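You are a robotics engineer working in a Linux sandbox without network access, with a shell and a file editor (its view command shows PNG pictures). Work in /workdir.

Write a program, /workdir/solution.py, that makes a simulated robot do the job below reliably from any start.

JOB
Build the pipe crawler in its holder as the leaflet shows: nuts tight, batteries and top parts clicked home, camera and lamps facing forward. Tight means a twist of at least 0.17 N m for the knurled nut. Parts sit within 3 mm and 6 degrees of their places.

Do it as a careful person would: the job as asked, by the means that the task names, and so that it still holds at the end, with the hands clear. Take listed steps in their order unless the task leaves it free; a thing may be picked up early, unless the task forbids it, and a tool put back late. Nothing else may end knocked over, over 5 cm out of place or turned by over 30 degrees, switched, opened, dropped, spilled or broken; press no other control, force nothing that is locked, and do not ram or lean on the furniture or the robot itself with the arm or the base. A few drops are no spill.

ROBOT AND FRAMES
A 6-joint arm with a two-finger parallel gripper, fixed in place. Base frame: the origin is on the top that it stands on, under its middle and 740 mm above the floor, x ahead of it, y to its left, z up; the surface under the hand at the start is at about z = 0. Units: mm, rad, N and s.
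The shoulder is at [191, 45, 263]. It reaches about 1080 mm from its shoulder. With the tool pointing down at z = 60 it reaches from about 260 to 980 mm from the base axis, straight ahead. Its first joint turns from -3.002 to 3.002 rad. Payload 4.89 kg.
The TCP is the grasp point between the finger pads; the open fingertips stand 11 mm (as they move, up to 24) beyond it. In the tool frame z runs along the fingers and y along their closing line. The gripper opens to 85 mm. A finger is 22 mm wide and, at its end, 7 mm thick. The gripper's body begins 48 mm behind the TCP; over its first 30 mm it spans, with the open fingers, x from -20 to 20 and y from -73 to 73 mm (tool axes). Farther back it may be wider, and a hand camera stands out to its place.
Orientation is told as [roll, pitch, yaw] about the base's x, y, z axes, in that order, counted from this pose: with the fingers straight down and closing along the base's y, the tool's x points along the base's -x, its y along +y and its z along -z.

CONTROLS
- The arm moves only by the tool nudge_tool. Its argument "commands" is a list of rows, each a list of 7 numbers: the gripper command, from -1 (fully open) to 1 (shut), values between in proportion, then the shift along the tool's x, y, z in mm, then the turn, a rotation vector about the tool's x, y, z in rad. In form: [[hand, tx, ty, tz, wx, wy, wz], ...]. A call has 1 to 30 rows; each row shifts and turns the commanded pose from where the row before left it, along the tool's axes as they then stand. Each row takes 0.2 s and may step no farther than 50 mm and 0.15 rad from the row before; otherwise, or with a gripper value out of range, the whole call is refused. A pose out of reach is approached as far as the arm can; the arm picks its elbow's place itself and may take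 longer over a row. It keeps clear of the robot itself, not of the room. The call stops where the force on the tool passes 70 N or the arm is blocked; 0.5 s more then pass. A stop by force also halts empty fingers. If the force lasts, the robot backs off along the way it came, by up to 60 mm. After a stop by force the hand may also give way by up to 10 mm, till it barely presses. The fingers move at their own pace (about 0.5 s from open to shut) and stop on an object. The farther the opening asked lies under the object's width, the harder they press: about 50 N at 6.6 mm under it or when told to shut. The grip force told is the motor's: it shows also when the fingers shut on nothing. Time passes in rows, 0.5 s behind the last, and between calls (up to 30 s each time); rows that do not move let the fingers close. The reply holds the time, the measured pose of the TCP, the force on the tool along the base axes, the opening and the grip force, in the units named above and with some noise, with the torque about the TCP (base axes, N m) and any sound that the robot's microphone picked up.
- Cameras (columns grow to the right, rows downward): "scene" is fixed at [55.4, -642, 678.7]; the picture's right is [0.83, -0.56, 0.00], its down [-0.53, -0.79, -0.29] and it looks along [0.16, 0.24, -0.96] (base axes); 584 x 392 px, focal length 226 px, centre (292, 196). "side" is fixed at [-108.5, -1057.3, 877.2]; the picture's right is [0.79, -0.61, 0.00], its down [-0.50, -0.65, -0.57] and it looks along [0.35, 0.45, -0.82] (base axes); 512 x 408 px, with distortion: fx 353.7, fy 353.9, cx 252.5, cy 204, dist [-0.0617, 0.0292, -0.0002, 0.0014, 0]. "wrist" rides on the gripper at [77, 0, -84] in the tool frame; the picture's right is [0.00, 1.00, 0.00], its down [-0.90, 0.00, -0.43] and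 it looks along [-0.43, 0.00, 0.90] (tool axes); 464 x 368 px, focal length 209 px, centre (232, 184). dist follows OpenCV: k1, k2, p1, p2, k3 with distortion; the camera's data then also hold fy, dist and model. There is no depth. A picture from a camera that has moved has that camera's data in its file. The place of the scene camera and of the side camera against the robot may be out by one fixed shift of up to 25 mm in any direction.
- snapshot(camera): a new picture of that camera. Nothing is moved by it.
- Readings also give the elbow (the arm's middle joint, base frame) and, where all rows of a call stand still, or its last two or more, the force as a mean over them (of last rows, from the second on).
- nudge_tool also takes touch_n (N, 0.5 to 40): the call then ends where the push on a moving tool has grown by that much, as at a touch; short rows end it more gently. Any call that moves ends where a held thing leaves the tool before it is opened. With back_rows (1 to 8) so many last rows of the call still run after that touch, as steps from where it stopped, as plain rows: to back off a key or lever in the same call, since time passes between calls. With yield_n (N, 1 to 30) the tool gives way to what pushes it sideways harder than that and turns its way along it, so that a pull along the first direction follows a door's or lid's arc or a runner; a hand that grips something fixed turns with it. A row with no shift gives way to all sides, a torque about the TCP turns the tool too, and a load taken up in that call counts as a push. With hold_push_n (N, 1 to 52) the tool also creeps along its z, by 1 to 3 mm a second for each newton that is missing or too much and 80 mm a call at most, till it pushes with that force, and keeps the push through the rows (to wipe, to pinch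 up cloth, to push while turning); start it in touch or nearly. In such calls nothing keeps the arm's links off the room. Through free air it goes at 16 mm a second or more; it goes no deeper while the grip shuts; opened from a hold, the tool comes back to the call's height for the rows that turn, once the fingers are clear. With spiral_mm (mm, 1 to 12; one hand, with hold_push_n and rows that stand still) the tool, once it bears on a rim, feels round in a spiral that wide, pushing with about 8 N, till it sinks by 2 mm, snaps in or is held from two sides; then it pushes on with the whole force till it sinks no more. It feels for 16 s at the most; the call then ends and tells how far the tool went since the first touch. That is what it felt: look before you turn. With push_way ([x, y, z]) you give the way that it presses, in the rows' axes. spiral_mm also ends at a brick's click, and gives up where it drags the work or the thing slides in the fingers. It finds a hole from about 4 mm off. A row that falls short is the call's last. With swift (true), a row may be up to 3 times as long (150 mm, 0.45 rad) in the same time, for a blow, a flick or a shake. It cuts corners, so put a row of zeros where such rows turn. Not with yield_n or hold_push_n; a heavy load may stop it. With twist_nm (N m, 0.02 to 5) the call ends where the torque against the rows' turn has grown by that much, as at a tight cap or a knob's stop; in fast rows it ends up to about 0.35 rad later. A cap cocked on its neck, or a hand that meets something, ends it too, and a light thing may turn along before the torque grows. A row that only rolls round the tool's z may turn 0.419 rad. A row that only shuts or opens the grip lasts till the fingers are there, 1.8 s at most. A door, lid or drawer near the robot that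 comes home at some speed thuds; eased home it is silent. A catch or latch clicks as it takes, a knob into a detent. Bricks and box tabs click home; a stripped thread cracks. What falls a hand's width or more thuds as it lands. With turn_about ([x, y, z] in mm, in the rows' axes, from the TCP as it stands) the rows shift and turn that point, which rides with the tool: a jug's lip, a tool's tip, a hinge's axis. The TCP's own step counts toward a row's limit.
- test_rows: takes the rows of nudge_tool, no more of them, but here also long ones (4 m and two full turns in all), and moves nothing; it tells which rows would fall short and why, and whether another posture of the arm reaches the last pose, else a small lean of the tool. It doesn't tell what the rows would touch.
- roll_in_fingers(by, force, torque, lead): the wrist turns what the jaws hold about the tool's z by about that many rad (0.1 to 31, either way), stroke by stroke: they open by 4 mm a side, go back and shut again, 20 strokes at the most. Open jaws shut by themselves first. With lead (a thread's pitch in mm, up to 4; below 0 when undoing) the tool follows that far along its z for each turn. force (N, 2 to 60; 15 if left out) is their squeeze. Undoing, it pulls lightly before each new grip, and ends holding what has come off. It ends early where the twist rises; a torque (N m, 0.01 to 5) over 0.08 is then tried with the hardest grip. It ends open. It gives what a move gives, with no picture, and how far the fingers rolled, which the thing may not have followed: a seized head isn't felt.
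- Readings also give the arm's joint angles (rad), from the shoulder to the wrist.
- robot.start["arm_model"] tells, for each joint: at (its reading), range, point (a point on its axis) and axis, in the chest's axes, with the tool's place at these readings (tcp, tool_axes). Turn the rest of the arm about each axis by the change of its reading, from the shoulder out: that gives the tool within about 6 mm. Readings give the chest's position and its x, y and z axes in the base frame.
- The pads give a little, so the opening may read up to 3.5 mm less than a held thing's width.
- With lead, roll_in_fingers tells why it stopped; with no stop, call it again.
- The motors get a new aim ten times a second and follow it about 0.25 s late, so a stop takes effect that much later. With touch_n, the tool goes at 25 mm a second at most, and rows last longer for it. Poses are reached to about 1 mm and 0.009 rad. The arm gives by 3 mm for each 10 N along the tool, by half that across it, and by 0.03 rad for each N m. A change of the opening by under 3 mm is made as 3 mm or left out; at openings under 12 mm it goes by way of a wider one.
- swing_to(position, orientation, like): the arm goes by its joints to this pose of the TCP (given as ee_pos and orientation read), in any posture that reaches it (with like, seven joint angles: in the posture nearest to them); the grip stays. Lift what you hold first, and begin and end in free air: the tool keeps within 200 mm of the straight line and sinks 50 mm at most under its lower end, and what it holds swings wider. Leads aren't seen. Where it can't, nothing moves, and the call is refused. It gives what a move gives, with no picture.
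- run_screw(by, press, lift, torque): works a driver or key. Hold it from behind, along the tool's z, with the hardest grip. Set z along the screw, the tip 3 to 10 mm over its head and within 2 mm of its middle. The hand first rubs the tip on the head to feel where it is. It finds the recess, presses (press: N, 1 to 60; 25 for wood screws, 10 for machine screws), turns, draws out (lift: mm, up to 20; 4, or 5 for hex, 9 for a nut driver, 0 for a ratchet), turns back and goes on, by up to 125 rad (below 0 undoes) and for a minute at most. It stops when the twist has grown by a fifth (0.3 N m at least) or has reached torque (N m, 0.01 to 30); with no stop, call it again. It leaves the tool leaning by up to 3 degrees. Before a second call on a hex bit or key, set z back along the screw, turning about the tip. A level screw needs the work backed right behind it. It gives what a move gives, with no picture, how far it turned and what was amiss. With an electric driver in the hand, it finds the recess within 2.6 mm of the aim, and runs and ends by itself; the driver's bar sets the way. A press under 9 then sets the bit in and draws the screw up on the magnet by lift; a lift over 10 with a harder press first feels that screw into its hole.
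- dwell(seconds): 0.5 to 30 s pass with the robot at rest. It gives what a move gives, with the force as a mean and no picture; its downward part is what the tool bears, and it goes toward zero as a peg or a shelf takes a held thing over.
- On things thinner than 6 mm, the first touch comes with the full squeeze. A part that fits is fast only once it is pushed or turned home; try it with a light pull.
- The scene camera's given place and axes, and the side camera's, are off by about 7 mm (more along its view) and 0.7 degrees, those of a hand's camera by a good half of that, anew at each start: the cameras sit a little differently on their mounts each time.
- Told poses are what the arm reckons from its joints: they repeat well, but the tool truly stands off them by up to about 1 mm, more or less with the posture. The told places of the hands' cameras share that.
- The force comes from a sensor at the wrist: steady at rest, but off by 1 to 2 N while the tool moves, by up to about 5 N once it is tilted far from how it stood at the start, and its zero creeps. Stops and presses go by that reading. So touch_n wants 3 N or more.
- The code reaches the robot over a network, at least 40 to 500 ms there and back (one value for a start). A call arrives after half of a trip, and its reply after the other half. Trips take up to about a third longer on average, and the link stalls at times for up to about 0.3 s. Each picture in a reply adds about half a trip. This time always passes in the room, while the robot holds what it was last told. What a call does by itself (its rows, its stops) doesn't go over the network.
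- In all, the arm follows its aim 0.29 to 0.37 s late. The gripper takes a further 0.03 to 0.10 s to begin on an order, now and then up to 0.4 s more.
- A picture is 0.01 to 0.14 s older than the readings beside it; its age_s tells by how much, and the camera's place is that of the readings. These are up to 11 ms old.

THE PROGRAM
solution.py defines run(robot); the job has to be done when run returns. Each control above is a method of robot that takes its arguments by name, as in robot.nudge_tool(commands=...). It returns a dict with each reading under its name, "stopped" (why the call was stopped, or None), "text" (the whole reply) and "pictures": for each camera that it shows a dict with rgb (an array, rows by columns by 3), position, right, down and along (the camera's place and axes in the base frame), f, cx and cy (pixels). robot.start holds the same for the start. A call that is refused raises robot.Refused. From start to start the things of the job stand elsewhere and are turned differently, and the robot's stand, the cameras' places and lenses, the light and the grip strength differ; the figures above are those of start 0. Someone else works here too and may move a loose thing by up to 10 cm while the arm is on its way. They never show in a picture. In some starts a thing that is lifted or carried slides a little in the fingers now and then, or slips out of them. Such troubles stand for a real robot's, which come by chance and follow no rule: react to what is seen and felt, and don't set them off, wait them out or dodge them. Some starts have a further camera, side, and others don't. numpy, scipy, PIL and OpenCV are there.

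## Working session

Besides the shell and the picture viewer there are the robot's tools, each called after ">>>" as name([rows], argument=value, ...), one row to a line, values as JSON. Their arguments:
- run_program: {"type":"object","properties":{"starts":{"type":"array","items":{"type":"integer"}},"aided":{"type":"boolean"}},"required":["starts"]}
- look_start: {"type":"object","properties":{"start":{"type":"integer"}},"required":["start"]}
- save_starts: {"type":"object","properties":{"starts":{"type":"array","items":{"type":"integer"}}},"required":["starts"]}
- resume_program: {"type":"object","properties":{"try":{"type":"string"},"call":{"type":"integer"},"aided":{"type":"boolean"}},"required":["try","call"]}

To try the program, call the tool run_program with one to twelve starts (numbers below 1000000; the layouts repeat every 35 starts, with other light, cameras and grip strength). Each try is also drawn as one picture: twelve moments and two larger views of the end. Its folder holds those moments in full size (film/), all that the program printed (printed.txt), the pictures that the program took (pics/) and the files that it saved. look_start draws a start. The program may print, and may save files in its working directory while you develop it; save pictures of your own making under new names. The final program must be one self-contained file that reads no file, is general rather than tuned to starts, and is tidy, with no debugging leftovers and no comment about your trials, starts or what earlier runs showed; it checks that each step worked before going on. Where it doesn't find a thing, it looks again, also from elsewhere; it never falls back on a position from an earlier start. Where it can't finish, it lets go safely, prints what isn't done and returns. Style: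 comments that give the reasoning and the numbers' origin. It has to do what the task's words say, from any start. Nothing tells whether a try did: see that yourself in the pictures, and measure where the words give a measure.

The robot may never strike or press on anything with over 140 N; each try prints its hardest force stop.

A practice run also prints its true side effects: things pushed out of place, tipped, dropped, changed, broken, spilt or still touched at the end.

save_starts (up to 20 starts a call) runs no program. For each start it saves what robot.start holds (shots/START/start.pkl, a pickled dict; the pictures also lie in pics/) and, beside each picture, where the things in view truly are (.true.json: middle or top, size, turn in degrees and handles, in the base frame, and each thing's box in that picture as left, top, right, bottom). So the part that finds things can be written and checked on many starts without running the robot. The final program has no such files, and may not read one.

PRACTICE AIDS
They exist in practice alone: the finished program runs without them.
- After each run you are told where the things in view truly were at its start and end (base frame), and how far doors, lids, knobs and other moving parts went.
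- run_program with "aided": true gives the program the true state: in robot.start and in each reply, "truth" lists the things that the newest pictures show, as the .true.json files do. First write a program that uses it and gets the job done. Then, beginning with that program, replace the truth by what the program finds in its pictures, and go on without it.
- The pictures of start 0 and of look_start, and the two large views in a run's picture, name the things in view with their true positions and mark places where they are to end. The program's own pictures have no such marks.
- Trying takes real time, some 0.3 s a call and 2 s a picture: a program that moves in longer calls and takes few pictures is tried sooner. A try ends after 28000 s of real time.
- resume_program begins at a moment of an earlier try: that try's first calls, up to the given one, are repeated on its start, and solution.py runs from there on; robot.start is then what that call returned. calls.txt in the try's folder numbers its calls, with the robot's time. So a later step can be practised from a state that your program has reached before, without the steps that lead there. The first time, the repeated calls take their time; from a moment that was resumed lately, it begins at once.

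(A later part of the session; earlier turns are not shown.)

View /tmp/m0.png

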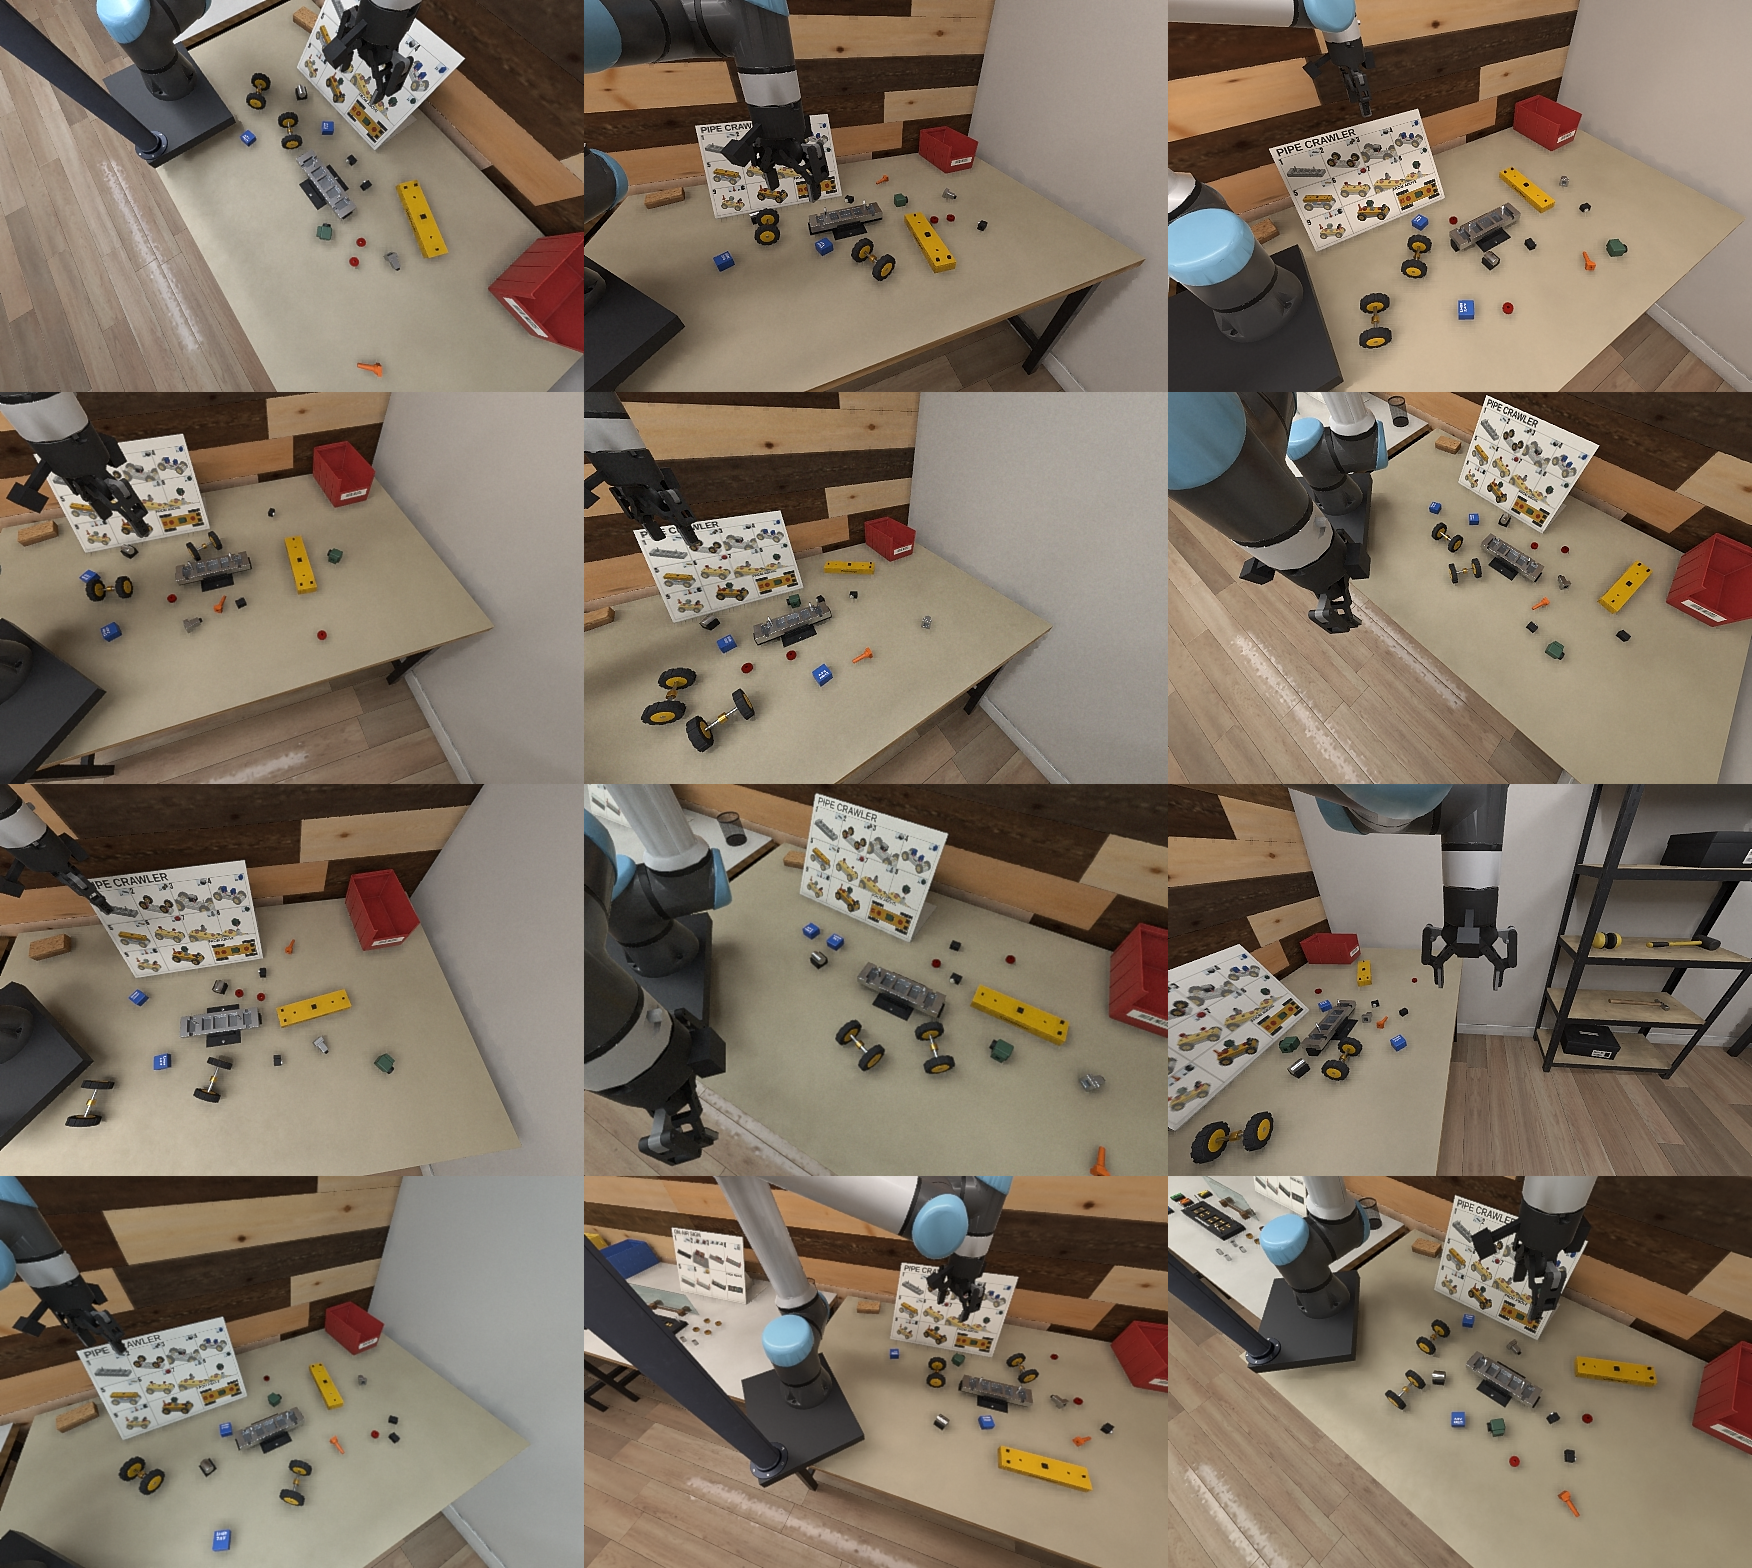

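View /tmp/m1.png

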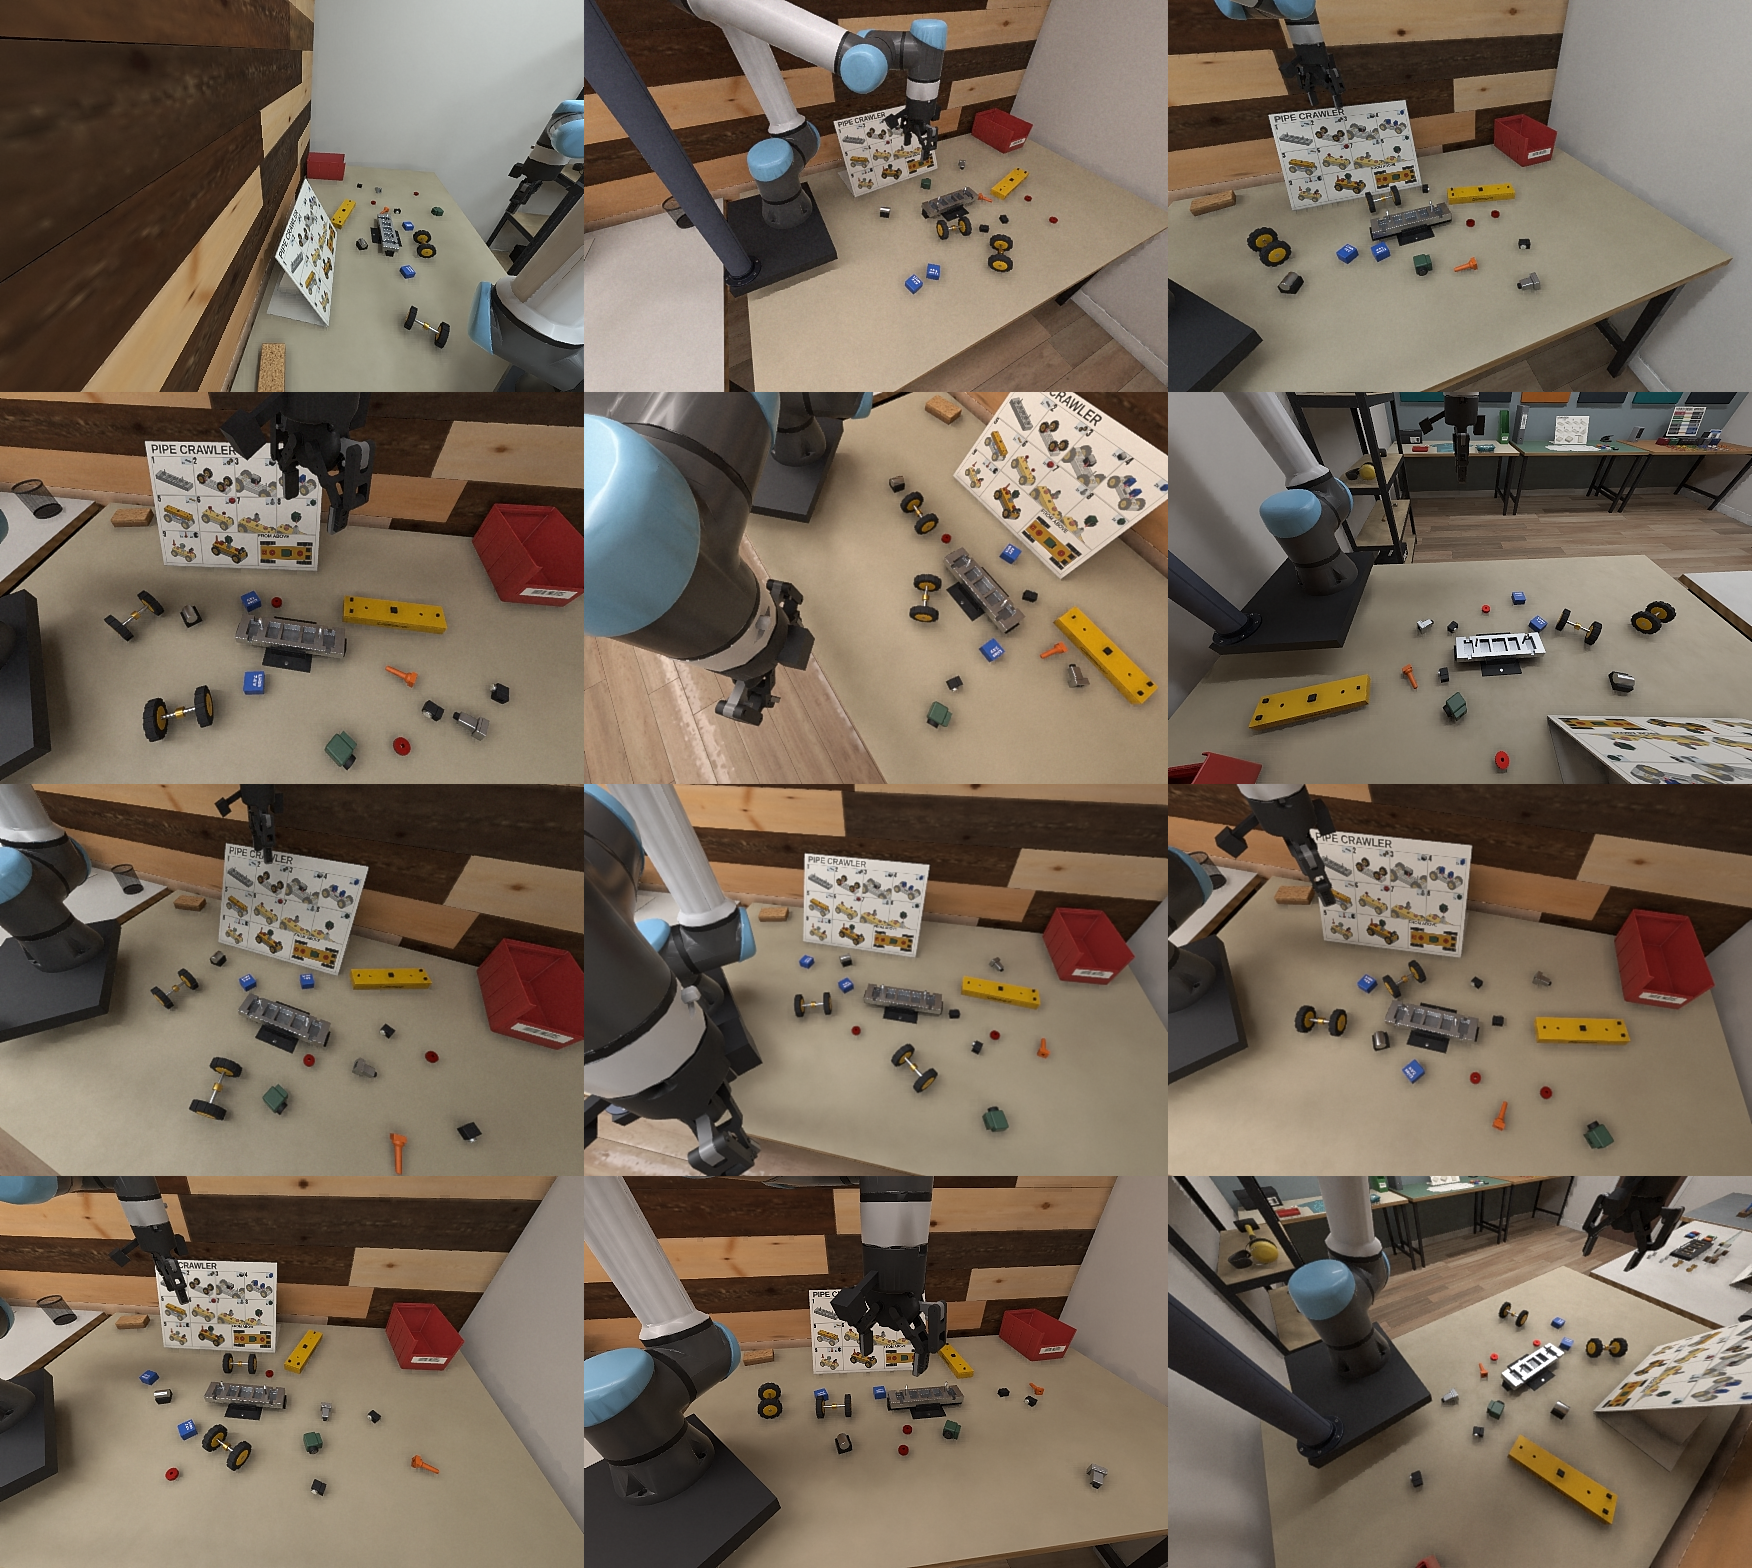

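View /tmp/m2.png

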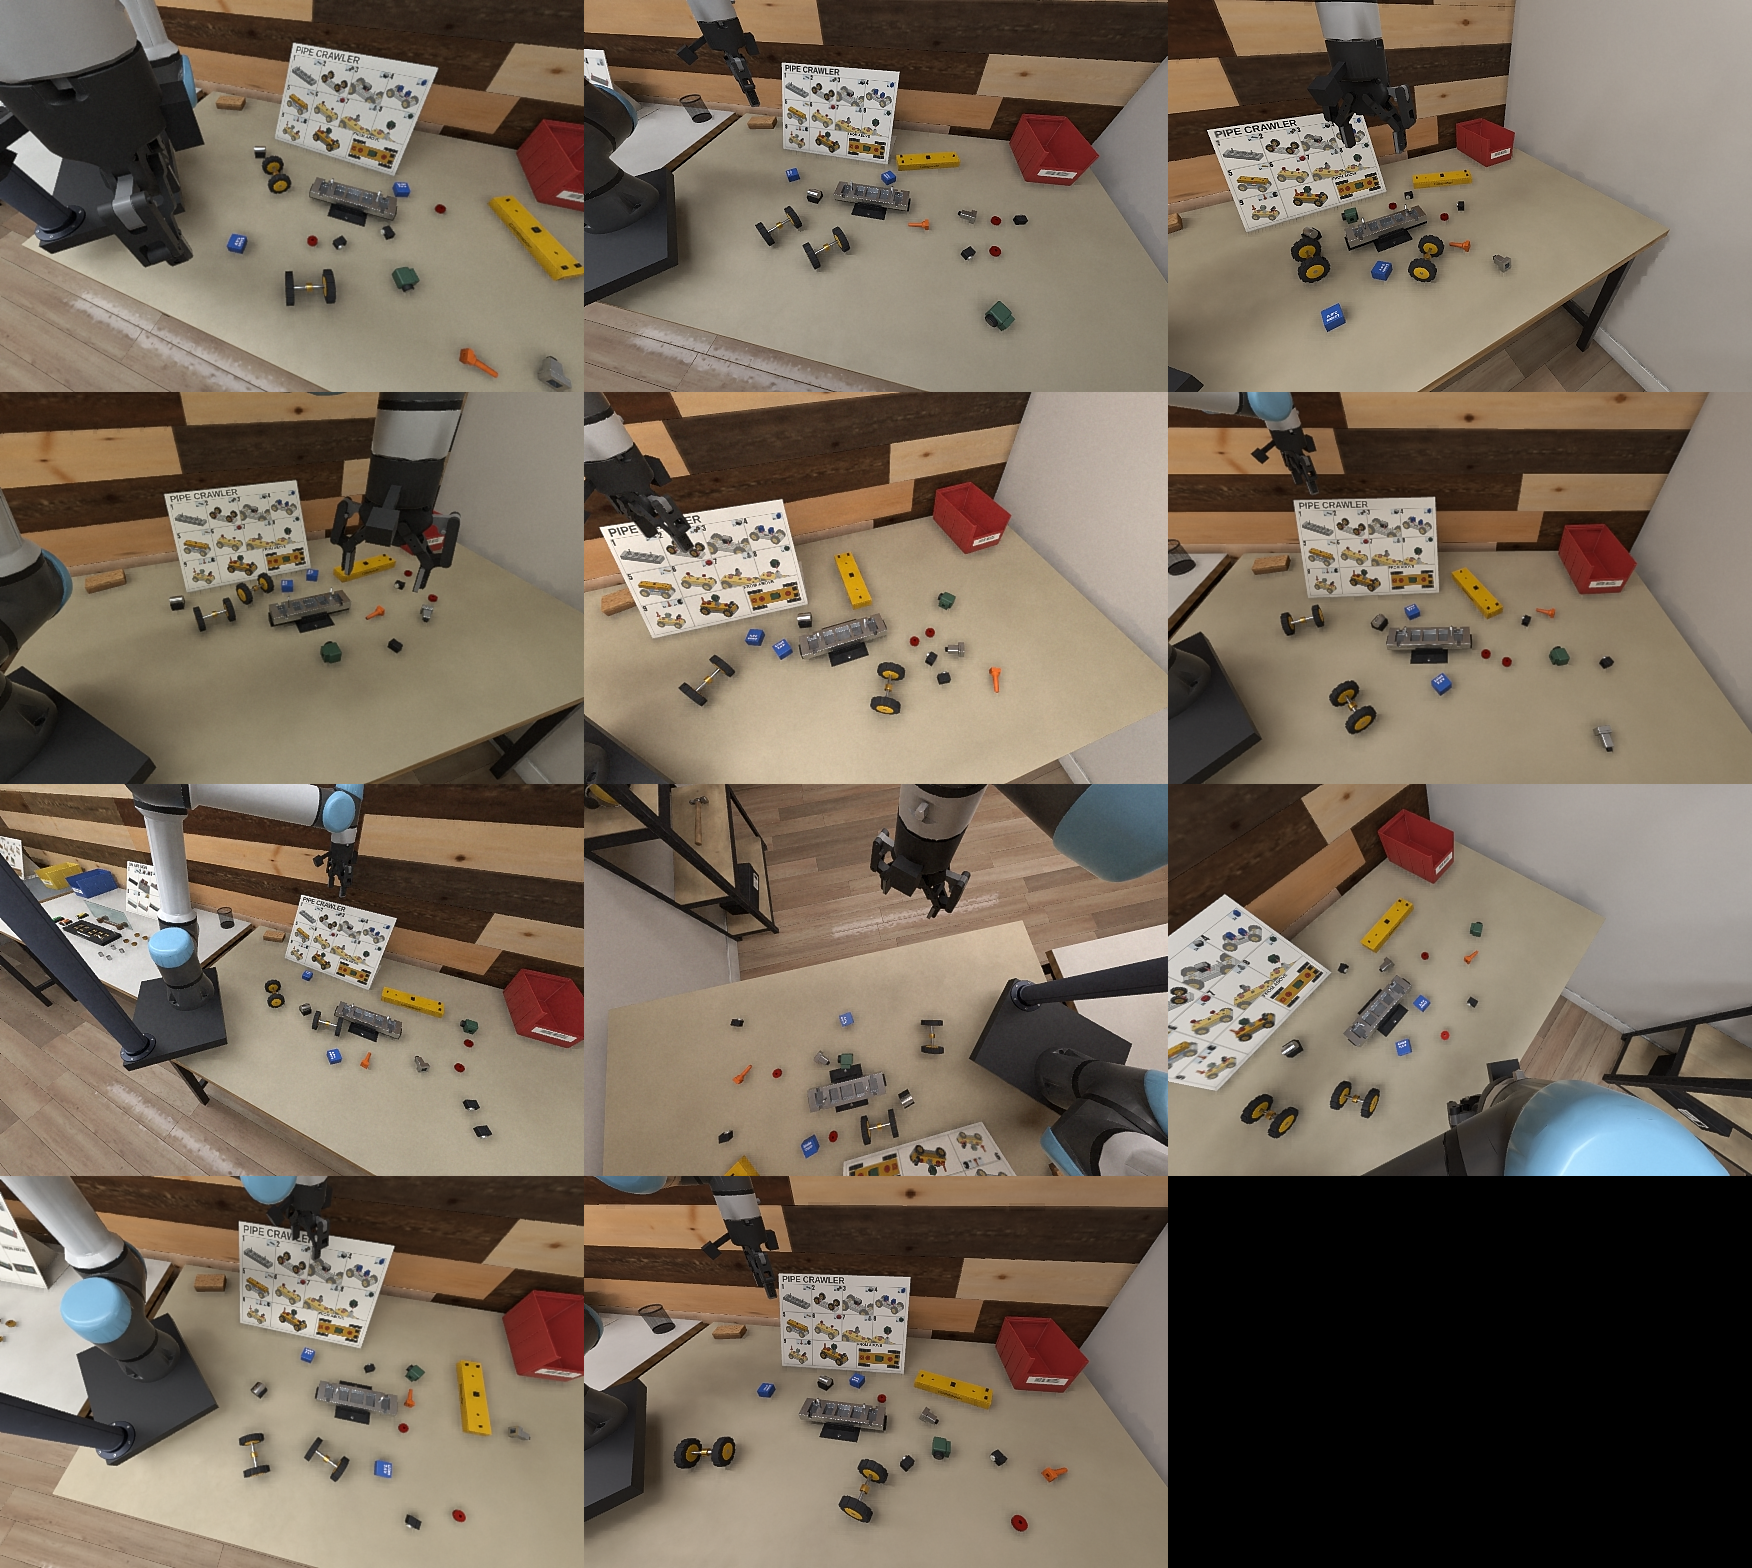

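```bash
mkdir -p /workdir/dev; cd /workdir; cat > dev/lib0.py <<'E'
import numpy as np, pickle, time
from scipy.spatial.transform import Rotation as Rot
R0=np.diag([-1.,1,-1])
CAMP=np.array([77.,0,-84]); 
def unit(v): v=np.asarray(v,float); return v/np.linalg.norm(v)
def rz(a): return Rot.from_rotvec([0,0,a]).as_matrix()
def ry(a): return Rot.from_rotvec([0,a,0]).as_matrix()
def rx(a): return Rot.from_rotvec([a,0,0]).as_matrix()
D=np.radians
class Arm:
    def __init__(s,robot):
        s.r=robot; s.take(robot.start); s.hand=-1; s.pics=[]
        s.cp,s.cR=s.p.copy(),s.R.copy()
    def take(s,o):
        s.o=o; s.p=np.array(o['ee_pos']); s.R=Rot.from_euler('xyz',o['orientation']).as_matrix()@R0
        return o
    def rows(s,p0,R0_,p,R,step=45,ang=.14):
        w=Rot.from_matrix(R0_.T@R).as_rotvec()
        n=max(1,int(np.ceil(max(np.linalg.norm(p-p0)/step,np.linalg.norm(w)/ang))))
        out=[];Rc=R0_
        for i in range(n):
            out.append([s.hand,*(Rc.T@(p-p0)/n),*(w/n)]); Rc=Rc@Rot.from_rotvec(w/n).as_matrix()
        return [[float(x) for x in r] for r in out]
    def go(s,p,R=None,step=45,ang=.14,**k):
        p=np.array(p,float); R=s.R if R is None else R
        rows=s.rows(s.p,s.R,p,R,step,ang)
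        for i in range(0,len(rows),30):
            s.take(s.r.nudge_tool(commands=rows[i:i+30],**k))
            if s.o['stopped']: print('STOP',s.o['stopped']);break
        print('go',p.round(1),'err',(s.p-p).round(2),Rot.from_matrix(s.R@R.T).as_rotvec().round(4),s.o['contact_force'],s.o['joint angles'],'t',s.o['t'])
        return s.o
    def snap(s,name,cam='wrist'):
        o=s.r.snapshot(camera=cam); P=dict(o['pictures'][cam]); P['name']=name; P['ee']=(s.p.copy(),s.R.copy()); P['truth']=o.get('truth'); s.pics.append(P); return o
    def save(s): pickle.dump(s.pics,open('pics.pkl','wb'))
    def campose(s,target,along,down,dist):
        a=unit(along); d=np.array(down,float); d=unit(d-a*(d@a)); r=np.cross(d,a)
        C=np.array([r,d,a]).T
        Ct=np.array([[0,1,0],unit([-.9032,0,-.4292]),unit([-.4292,0,.9032])]).T
        R=C@Ct.T
        return np.array(target)-a*dist-R@CAMP,R
E
cat dev/lib0.py > solution.py; cat >> solution.py <<'E'
def run(robot):
    A=Arm(robot)
    print(robot.start.get('truth'))
    print([m for m in dir(robot) if not m.startswith('_')])
    o=A.go(A.p+[0,0,10]); print(o['text'],o.keys(),list(o['pictures']))
    o=A.snap('a'); print(o['text'],o.keys())
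    o=robot.test_rows(commands=[[-1,0,0,-100,0,0,0],[-1,-900,0,0,0,0,0]]); print(o)
    n=np.array([np.cos(D(27)),0,-np.sin(D(27))]); up=np.array([np.sin(D(27)),0,np.cos(D(27))])
    c=np.array([535,-300,133.])
    A.go([330,-400,330],rz(D(-90))@R0)
    A.go([330,-350,330],rz(D(-179))@R0)
    al=unit(n+[0,0,-.25])
    A.go(*A.campose(c-up*60,al,[0,0,-1],330)); A.snap('leaf')
    for v in (40,-50,-115):
        for u in (150,50,-50,-150):
            al=unit(n+[0,0,-.35 if v>-100 else -.7])
            A.go(*A.campose(c+up*v+[0,u,0],al,[0,0,-1],175)); A.snap('leaf')
    A.save()
E
```

```text
(no output)
```

>>> run_program(starts=[0], aided=true)

```text
start 0: the program ran to its end; ended at 39 s after 31 calls; force stops 0; side effects: none; picture: runs/003_start0/film.png
truly, at the start (base frame, mm): wheel axle middle [282.0, -315.0, 33.0], turned -26.0 degrees; wheel axle middle [280.0, -129.0, 33.0], turned -43.0 degrees; gear motor middle [404.0, -204.0, 19.0], turned -112.0 degrees; crawler cover middle [442.0, -757.0, 18.0], turned 70.0 degrees; battery pack middle [162.0, -249.0, 12.0], turned 12.0 degrees; knurled nut middle [256.0, -716.0, 8.0], turned -70.0 degrees; battery pack middle [398.0, -365.0, 12.0], turned -35.0 degrees; knurled nut middle [206.0, -747.0, 8.0], turned 58.0 degrees; camera mast middle [296.0, -809.0, 12.0], turned -97.0 degrees; camera head middle [186.0, -633.0, 16.0], turned 47.0 degrees; head lamp middle [391.0, -500.0, 10.0], turned -178.0 degrees; head lamp middle [376.0, -590.0, 10.0], turned 89.0 degrees; stub antenna middle [80.0, -965.0, 8.0], turned 138.0 degrees; crawler hull middle [270.0, -520.0, 52.0], turned -90.0 degrees; crawler leaflet middle [565.0, -300.0, 133.0], turned -88.0 degrees
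truly, at the end (base frame, mm): wheel axle middle [282.0, -315.0, 33.0], turned -26.0 degrees; wheel axle middle [280.0, -129.0, 33.0], turned -43.0 degrees; gear motor middle [404.0, -204.0, 19.0], turned -112.0 degrees; crawler cover middle [442.0, -757.0, 18.0], turned 70.0 degrees; battery pack middle [162.0, -249.0, 12.0], turned 12.0 degrees; knurled nut middle [256.0, -716.0, 8.0], turned -70.0 degrees; battery pack middle [398.0, -365.0, 12.0], turned -35.0 degrees; knurled nut middle [206.0, -747.0, 8.0], turned 58.0 degrees; camera mast middle [296.0, -809.0, 12.0], turned -97.0 degrees; camera head middle [186.0, -633.0, 16.0], turned 47.0 degrees; head lamp middle [391.0, -500.0, 10.0], turned -178.0 degrees; head lamp middle [376.0, -590.0, 10.0], turned 89.0 degrees; stub antenna middle [80.0, -965.0, 8.0], turned 138.0 degrees; crawler hull middle [270.0, -520.0, 52.0], turned -90.0 degrees; crawler leaflet middle [565.0, -300.0, 133.0], turned -88.0 degrees
 58.0, 60.0], 'yaw': -90.0, 'tilt': 0, 'foot_top_z': [22.0, 82.0]}, {'name': 'crawler leaflet', 'centre': [565.0, -300.0, 133.0], 'size': [420.0, 193.0, 265.0], 'yaw': -88.0, 'tilt': 0, 'foot_top_z': [0.0, 265.0]}], 'pictures': {}}
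go [ 330. -400.  330.] err [-0.4  0.1  0.1] [-0.003   0.003  -0.0022] [0.8, -0.5, 0.1] [-1.257, -0.026, 0.0, 1.899, 1.873, 1.576, 0.316] t 5.5
go [ 330. -350.  330.] err [-0.2  0.4 -0.1] [0.     0.     0.0001] [0.2, -0.6, -0.4] [-1.223, -0.129, 0.0, 1.991, 1.861, 1.569, 1.901] t 8.9
go [ 313.5 -300.   190.3] err [ 3.07 -7.8  21.98] [-0.0006  0.2107  0.0056] [-1.8, -2.8, -1.2] [-1.895, -0.082, 0.0, 2.585, 1.895, 0.541, 0.888] t 11.7
go [ 481.7 -150.   188. ] err [-101.56  -97.3    15.36] [ 0.0042  0.0913 -0.0022] [-1.9, -2.8, -1.7] [-1.731, -0.066, 0.0, 2.775, 2.328, 0.414, 1.162] t 14.0
go [ 481.7 -250.   188. ] err [-101.56    2.7    15.36] [ 0.0041  0.0913 -0.0002] [-2.1, -2.8, -1.8] [-1.733, -0.066, 0.0, 2.777, 2.328, 0.414, 1.161] t 15.8
go [ 481.7 -350.   188. ] err [0.44 0.5  0.56] [-0.0048 -0.0027 -0.0007] [-2.0, -3.0, -1.9] [-1.415, 0.649, 0.0, 2.419, 3.552, 0.326, 2.073] t 18.4
go [ 481.7 -450.   188. ] err [-0.06 -0.5   0.26] [ 0.0006 -0.0007  0.0035] [-1.8, -3.0, -1.8] [-1.45, 0.67, 0.0, 2.176, 3.218, 0.311, 1.96] t 20.6
go [ 440.8 -150.   107.9] err [  15.   -113.5    30.85] [-0.0009 -0.0007  0.0007] [-2.1, -3.7, -2.2] [-1.461, 0.859, 0.0, 2.635, 3.85, 0.311, 1.943] t 23.2
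go [ 440.8 -250.   107.9] err [ 15.3  -13.6   30.65] [ 0.0006 -0.0007  0.0015] [-2.3, -4.0, -2.3] [-1.459, 0.857, 0.0, 2.635, 3.843, 0.309, 1.939] t 25.0
go [ 440.8 -350.   107.9] err [15.3  86.4  30.65] [ 0.0006 -0.0007  0.0015] [-2.3, -3.7, -2.3] [-1.459, 0.857, 0.0, 2.635, 3.843, 0.309, 1.939] t 26.9
go [ 440.8 -450.   107.9] err [ 0.8  -0.7  -0.25] [ 0.0014 -0.0007  0.0052] [-1.7, -3.2, -1.7] [-1.536, 0.812, 0.0, 2.206, 3.115, 0.29, 1.676] t 29.6
go [ 415.9 -150.    62.4] err [  16.21 -190.2    28.53] [-0.0014 -0.1139 -0.0063] [-1.9, -3.0, -1.8] [-1.538, 0.827, 0.0, 2.491, 3.423, 0.358, 1.682] t 31.7
go [ 415.9 -250.    62.4] err [ 16.41 -90.3   28.53] [-0.001  -0.1139 -0.0054] [-1.8, -3.0, -1.7] [-1.538, 0.826, 0.0, 2.489, 3.416, 0.358, 1.677] t 33.6
go [ 415.9 -350.    62.4] err [0.21 0.6  0.03] [ 0.0045 -0.0019  0.0023] [-2.0, -2.9, -1.9] [-1.553, 0.805, 0.0, 2.473, 3.302, 0.468, 1.602] t 35.4
go [ 415.9 -450.    62.4] err [ 0.31 -0.3   0.23] [-0.0023  0.0031  0.0081] [-1.8, -2.4, -1.6] [-1.555, 0.798, 0.0, 2.217, 3.035, 0.473, 1.59] t 37.7
```

```bash
cd /workdir; ls runs runs/003_start0 runs/003_start0/pics; cut -c1-900 runs/003_start0/printed.txt | head -50; cat runs/003_start0/calls.txt | head -12 | cut -c1-300
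cat > dev/mont.py <<'E'
import sys,pickle,numpy as np,cv2
from PIL import Image
def mont(ims,out,cols=3,sc=1.0):
    ims=[cv2.resize(i,None,fx=sc,fy=sc,interpolation=cv2.INTER_CUBIC) for i in ims]
    h=max(i.shape[0] for i in ims); w=max(i.shape[1] for i in ims)
    M=np.zeros((h*((len(ims)+cols-1)//cols),w*cols,3),np.uint8)
    for k,i in enumerate(ims): M[h*(k//cols):h*(k//cols)+i.shape[0],w*(k%cols):w*(k%cols)+i.shape[1]]=i
    Image.fromarray(M).save(out)
if __name__=='__main__':
    P=pickle.load(open(sys.argv[1],'rb'))
    idx=eval(sys.argv[2])
    mont([P[i]['rgb'] for i in idx],'/tmp/v.png',int(sys.argv[3]),float(sys.argv[4]))
E
python3 dev/mont.py runs/003_start0/pics.pkl "[1,2,4,5,6,9,10,12,13]" 3 1.3
```

```text
runs:
003_start0

runs/003_start0:
calls.txt
film
film.png
pics
pics.pkl
printed.txt
solution.py

runs/003_start0/pics:
000_scene.json
000_scene.png
000_side.json
000_side.png
000_wrist.json
000_wrist.png
002_wrist.json
002_wrist.png
009_wrist.json
009_wrist.png
011_wrist.json
011_wrist.png
013_wrist.json
013_wrist.png
016_wrist.json
016_wrist.png
018_wrist.json
018_wrist.png
020_wrist.json
020_wrist.png
023_wrist.json
023_wrist.png
025_wrist.json
025_wrist.png
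028_wrist.json
028_wrist.png
030_wrist.json
030_wrist.png
032_wrist.json
032_wrist.png
035_wrist.json
035_wrist.png
037_wrist.json
037_wrist.png
[{'name': 'wheel axle', 'centre': [282.0, -315.0, 33.0], 'size': [66.0, 97.0, 66.0], 'yaw': -26.0, 'tilt': 0, 'foot_top_z': [0.0, 66.0]}, {'name': 'wheel axle', 'centre': [280.0, -129.0, 33.0], 'size': [66.0, 97.0, 66.0], 'yaw': -43.0, 'tilt': 0, 'foot_top_z': [0.0, 66.0]}, {'name': 'gear motor', 'centre': [404.0, -204.0, 19.0], 'size': [34.0, 36.0, 37.0], 'yaw': -112.0, 'tilt': 0, 'foot_top_z': [0.0, 37.0]}, {'name': 'crawler cover', 'centre': [442.0, -757.0, 18.0], 'size': [220.0, 58.0, 35.0], 'yaw': 70.0, 'tilt': 0, 'foot_top_z': [0.0, 35.0]}, {'name': 'battery pack', 'centre': [162.0, -249.0, 12.0], 'size': [24.0, 36.0, 37.0], 'yaw': 12.0, 'tilt': 90, 'foot_top_z': [0.0, 24.0]}, {'name': 'knurled nut', 'centre': [256.0, -716.0, 8.0], 'size': [25.0, 25.0, 15.0], 'yaw': -70.0, 'tilt': 0, 'foot_top_z': [0.0, 15.0]}, {'name': 'battery pack', 'centre': [398.0, -365.0, 12.0], 'size': [24.0
['Refused', 'start']
go [ 355.7 -452.2  326.7] err [ 0.3 -0.2 -0.1] [-0.    -0.002  0.   ] [0.2, -0.1, -0.7] [-1.243, 0.115, 0.0, 1.756, 1.873, 1.569, -1.241] t 1.1
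t: 1.1
ee_pos: [356.0, -452.4, 326.6]
orientation: [0.0, -0.002, -0.002]
contact_force: [0.2, -0.1, -0.7]
moment: [0.03, 0.04, -0.02]
finger_gap: 85.1
finger_force: 0.2
joint angles: [-1.243, 0.115, 0.0, 1.756, 1.873, 1.569, -1.241]
elbow: [81.9, -43.9, 685.2]
joints allow a turn about the tool's z of: [4.189, -1.745]
chest position: [0.2, -0.1, 262.9]
chest axes: [[1.0, 0.0, 0.0], [0.0, 1.0, 0.0], [0.0, 0.0, 1.0]] dict_keys(['stopped', 'text', 't', 'ee_pos', 'orientation', 'contact_force', 'moment', 'finger_gap', 'finger_force', 'joint angles', 'elbow', "joints allow a turn about the tool's z of", 'chest position', 'chest axes', 'truth', 'pictures']) []
taken dict_keys(['stopped', 'text', 'taken', 'truth', 'pictures'])
{'stopped': None, 'text': 'would fall short: row 2 (row 2: joint 3 at its end (1 is at the shoulder); short by 510.0 mm and 0.0 rad; no clear posture reaches the last pose from here)', 'would fall short': 'row 2 (row 2: joint 3 at its end (1 is at the shoulder); short by 510.0 mm and 0.0 rad; no clear posture reaches the last pose from here)', 'truth': [{'name': 'wheel axle', 'centre': [282.0, -315.0, 33.0], 'size': [66.0, 97.0, 66.0], 'yaw': -26.0, 'tilt': 0, 'foot_top_z': [0.0, 66.0]}, {'name': 'wheel axle', 'centre': [280.0, -129.0, 33.0], 'size': [66.0, 97.0, 66.0], 'yaw': -43.0, 'tilt': 0, 'foot_top_z': [0.0, 66.0]}, {'name': 'gear motor', 'centre': [404.0, -204.0, 19.0], 'size': [34.0, 36.0, 37.0], 'yaw': -112.0, 'tilt': 0, 'foot_top_z': [0.0, 37.0]}, {'name': 'crawler cover', 'centre': [442.0, -757.0, 18.0], 'size': [220.0, 58.0, 35.0], 'yaw': 70.0, 'tilt': 0, 'foot_top_z': [0.0, 
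go [ 330. -400.  330.] err [-0.4  0.1  0.1] [-0.003   0.003  -0.0022] [0.8, -0.5, 0.1] [-1.257, -0.026, 0.0, 1.899, 1.873, 1.576, 0.316] t 5.5
go [ 330. -350.  330.] err [-0.2  0.4 -0.1] [0.     0.     0.0001] [0.2, -0.6, -0.4] [-1.223, -0.129, 0.0, 1.991, 1.861, 1.569, 1.901] t 8.9
go [ 313.5 -300.   190.3] err [ 3.07 -7.8  21.98] [-0.0006  0.2107  0.0056] [-1.8, -2.8, -1.2] [-1.895, -0.082, 0.0, 2.585, 1.895, 0.541, 0.888] t 11.7
go [ 481.7 -150.   188. ] err [-101.56  -97.3    15.36] [ 0.0042  0.0913 -0.0022] [-1.9, -2.8, -1.7] [-1.731, -0.066, 0.0, 2.775, 2.328, 0.414, 1.162] t 14.0
go [ 481.7 -250.   188. ] err [-101.56    2.7    15.36] [ 0.0041  0.0913 -0.0002] [-2.1, -2.8, -1.8] [-1.733, -0.066, 0.0, 2.777, 2.328, 0.414, 1.161] t 15.8
go [ 481.7 -350.   188. ] err [0.44 0.5  0.56] [-0.0048 -0.0027 -0.0007] [-2.0, -3.0, -1.9] [-1.415, 0.649, 0.0, 2.419, 3.552, 0.326, 2.073] t 18.4
go [ 481.7 -450.   188. ] err [-0.06 -0.5   0.26] [ 0.0006 -0.0007  0.0035] [-1.8, -3.0, -1.8] [-1.45, 0.67, 0.0, 2.176, 3.218, 0.311, 1.96] t 20.6
go [ 440.8 -150.   107.9] err [  15.   -113.5    30.85] [-0.0009 -0.0007  0.0007] [-2.1, -3.7, -2.2] [-1.461, 0.859, 0.0, 2.635, 3.85, 0.311, 1.943] t 23.2
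go [ 440.8 -250.   107.9] err [ 15.3  -13.6   30.65] [ 0.0006 -0.0007  0.0015] [-2.3, -4.0, -2.3] [-1.459, 0.857, 0.0, 2.635, 3.843, 0.309, 1.939] t 25.0
go [ 440.8 -350.   107.9] err [15.3  86.4  30.65] [ 0.0006 -0.0007  0.0015] [-2.3, -3.7, -2.3] [-1.459, 0.857, 0.0, 2.635, 3.843, 0.309, 1.939] t 26.9
go [ 440.8 -450.   107.9] err [ 0.8  -0.7  -0.25] [ 0.0014 -0.0007  0.0052] [-1.7, -3.2, -1.7] [-1.536, 0.812, 0.0, 2.206, 3.115, 0.29, 1.676] t 29.6
go [ 415.9 -150.    62.4] err [  16.21 -190.2    28.53] [-0.0014 -0.1139 -0.0063] [-1.9, -3.0, -1.8] [-1.538, 0.827, 0.0, 2.491, 3.423, 0.358, 1.682] t 31.7
go [ 415.9 -250.    62.4] err [ 16.41 -90.3   28.53] [-0.001  -0.1139 -0.0054] [-1.8, -3.0, -1.7] [-1.538, 0.826, 0.0, 2.489, 3.416, 0.358, 1.677] t 33.6
go [ 415.9 -350.    62.4] err [0.21 0.6  0.03] [ 0.0045 -0.0019  0.0023] [-2.0, -2.9, -1.9] [-1.553, 0.805, 0.0, 2.473, 3.302, 0.468, 1.602] t 35.4
go [ 415.9 -450.    62.4] err [ 0.31 -0.3   0.23] [-0.0023  0.0031  0.0081] [-1.8, -2.4, -1.6] [-1.555, 0.798, 0.0, 2.217, 3.035, 0.473, 1.59] t 37.7
1 1.1 s nudge_tool
2 1.4 s snapshot
3 2.0 s test_rows
4 5.5 s nudge_tool
5 8.9 s nudge_tool
6 11.7 s nudge_tool
7 12.2 s snapshot
8 14.0 s nudge_tool
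9 14.4 s snapshot
10 15.8 s nudge_tool
11 16.2 s snapshot
12 18.4 s nudge_tool
```

View /tmp/v.png

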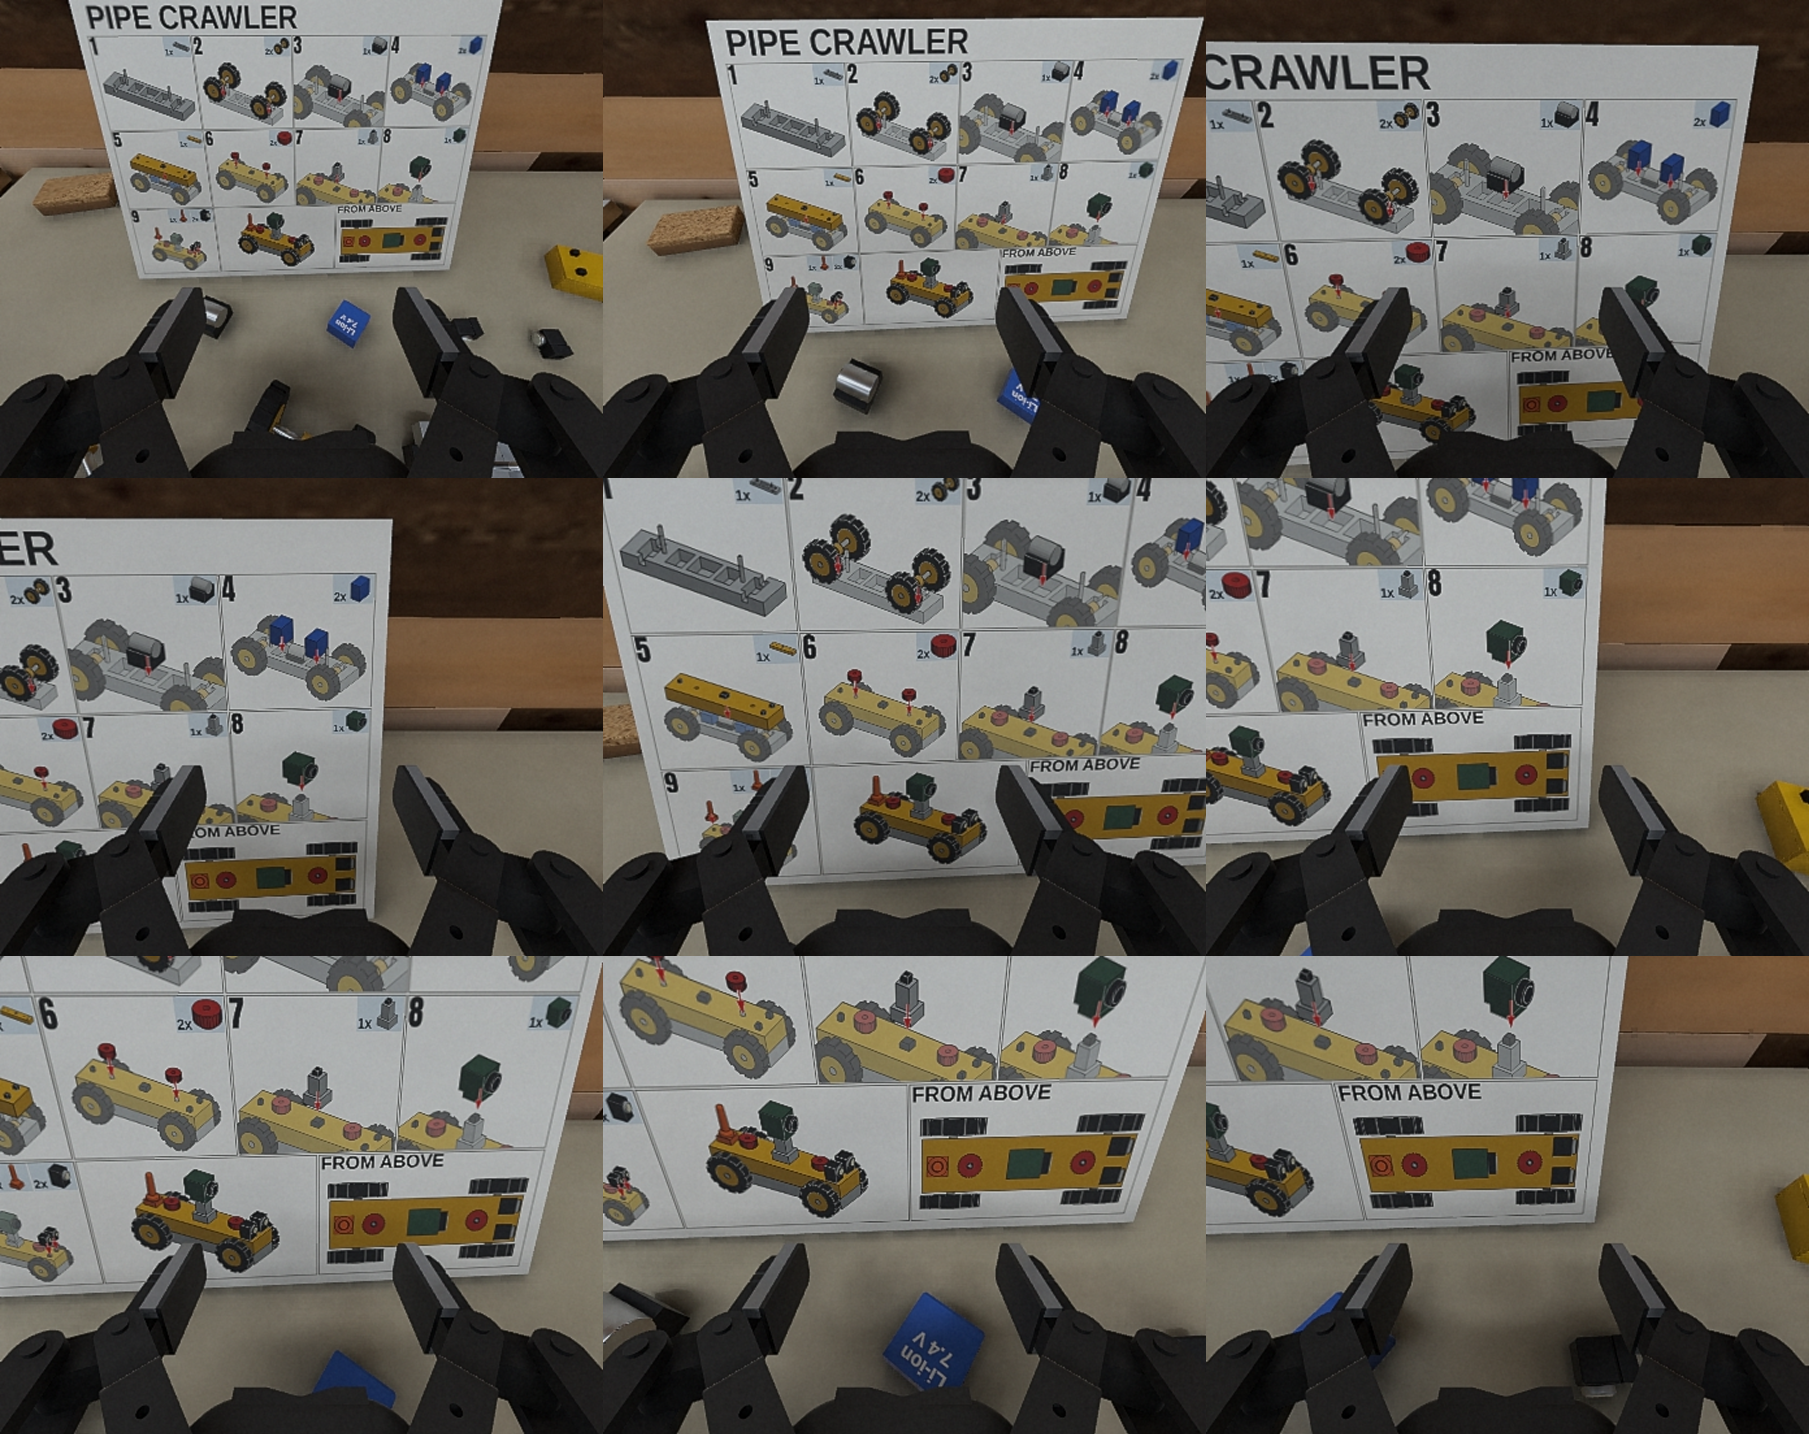

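```bash
cd /workdir; python3 - <<'E'
import pickle,sys
sys.path.insert(0,'dev')
from mont import mont
P=pickle.load(open('runs/003_start0/pics.pkl','rb'))
mont([P[6]['rgb'][0:120,0:230],P[6]['rgb'][0:120,230:460],P[5]['rgb'][65:185,50:290],P[6]['rgb'][115:235,20:260],P[12]['rgb'][90:210,0:230],P[12]['rgb'][90:210,220:450],P[12]['rgb'][0:110,0:230],P[12]['rgb'][0:110,200:440]],'/tmp/v.png',2,3.8)
E
cat dev/lib0.py > solution.py; cat >> solution.py <<'E'
def run(robot):
    A=Arm(robot)
    T=robot.start['truth']
    def yawv(a): return np.array([np.cos(D(a)),np.sin(D(a)),0])
    def view(t,az,el,dist,off=35):
        al=yawv(az)*np.cos(D(el))+np.array([0,0,-np.sin(D(el))])
        dn=yawv(az)*np.sin(D(el))+np.array([0,0,np.cos(D(el))])
        p,R=A.campose(np.array(t['centre'])+dn*off,al,dn,dist)
        return p,R
    for name in ['crawler hull','wheel axle','gear motor','battery pack','head lamp','crawler cover','camera mast','knurled nut','camera head','stub antenna']:
        ts=[t for t in T if t['name']==name]
        t=ts[-1] if name=='battery pack' else ts[0]
        big=name in('crawler hull','crawler cover')
        c=np.array(t['centre'])
        h=t['foot_top_z'][1]
        A.go([A.p[0],A.p[1],140])
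        first=True
        for az in (-150,-105,-60,-15,30,75,120):
            R=rz(D(az-20))@R0
            z=max(h+(25 if big else 15),55 if name in('camera mast','knurled nut','camera head','stub antenna') else 85)
            p=np.array([c[0],c[1],z])+yawv(az-20)*(25 if big else 18)
            if first: A.go([p[0],p[1],140],R0); A.go([p[0],p[1],140],R); first=False
            A.go(p,R); A.snap(name)
    A.go([A.p[0],A.p[1],200])
    A.save()
E
```

```text
(no output)
```

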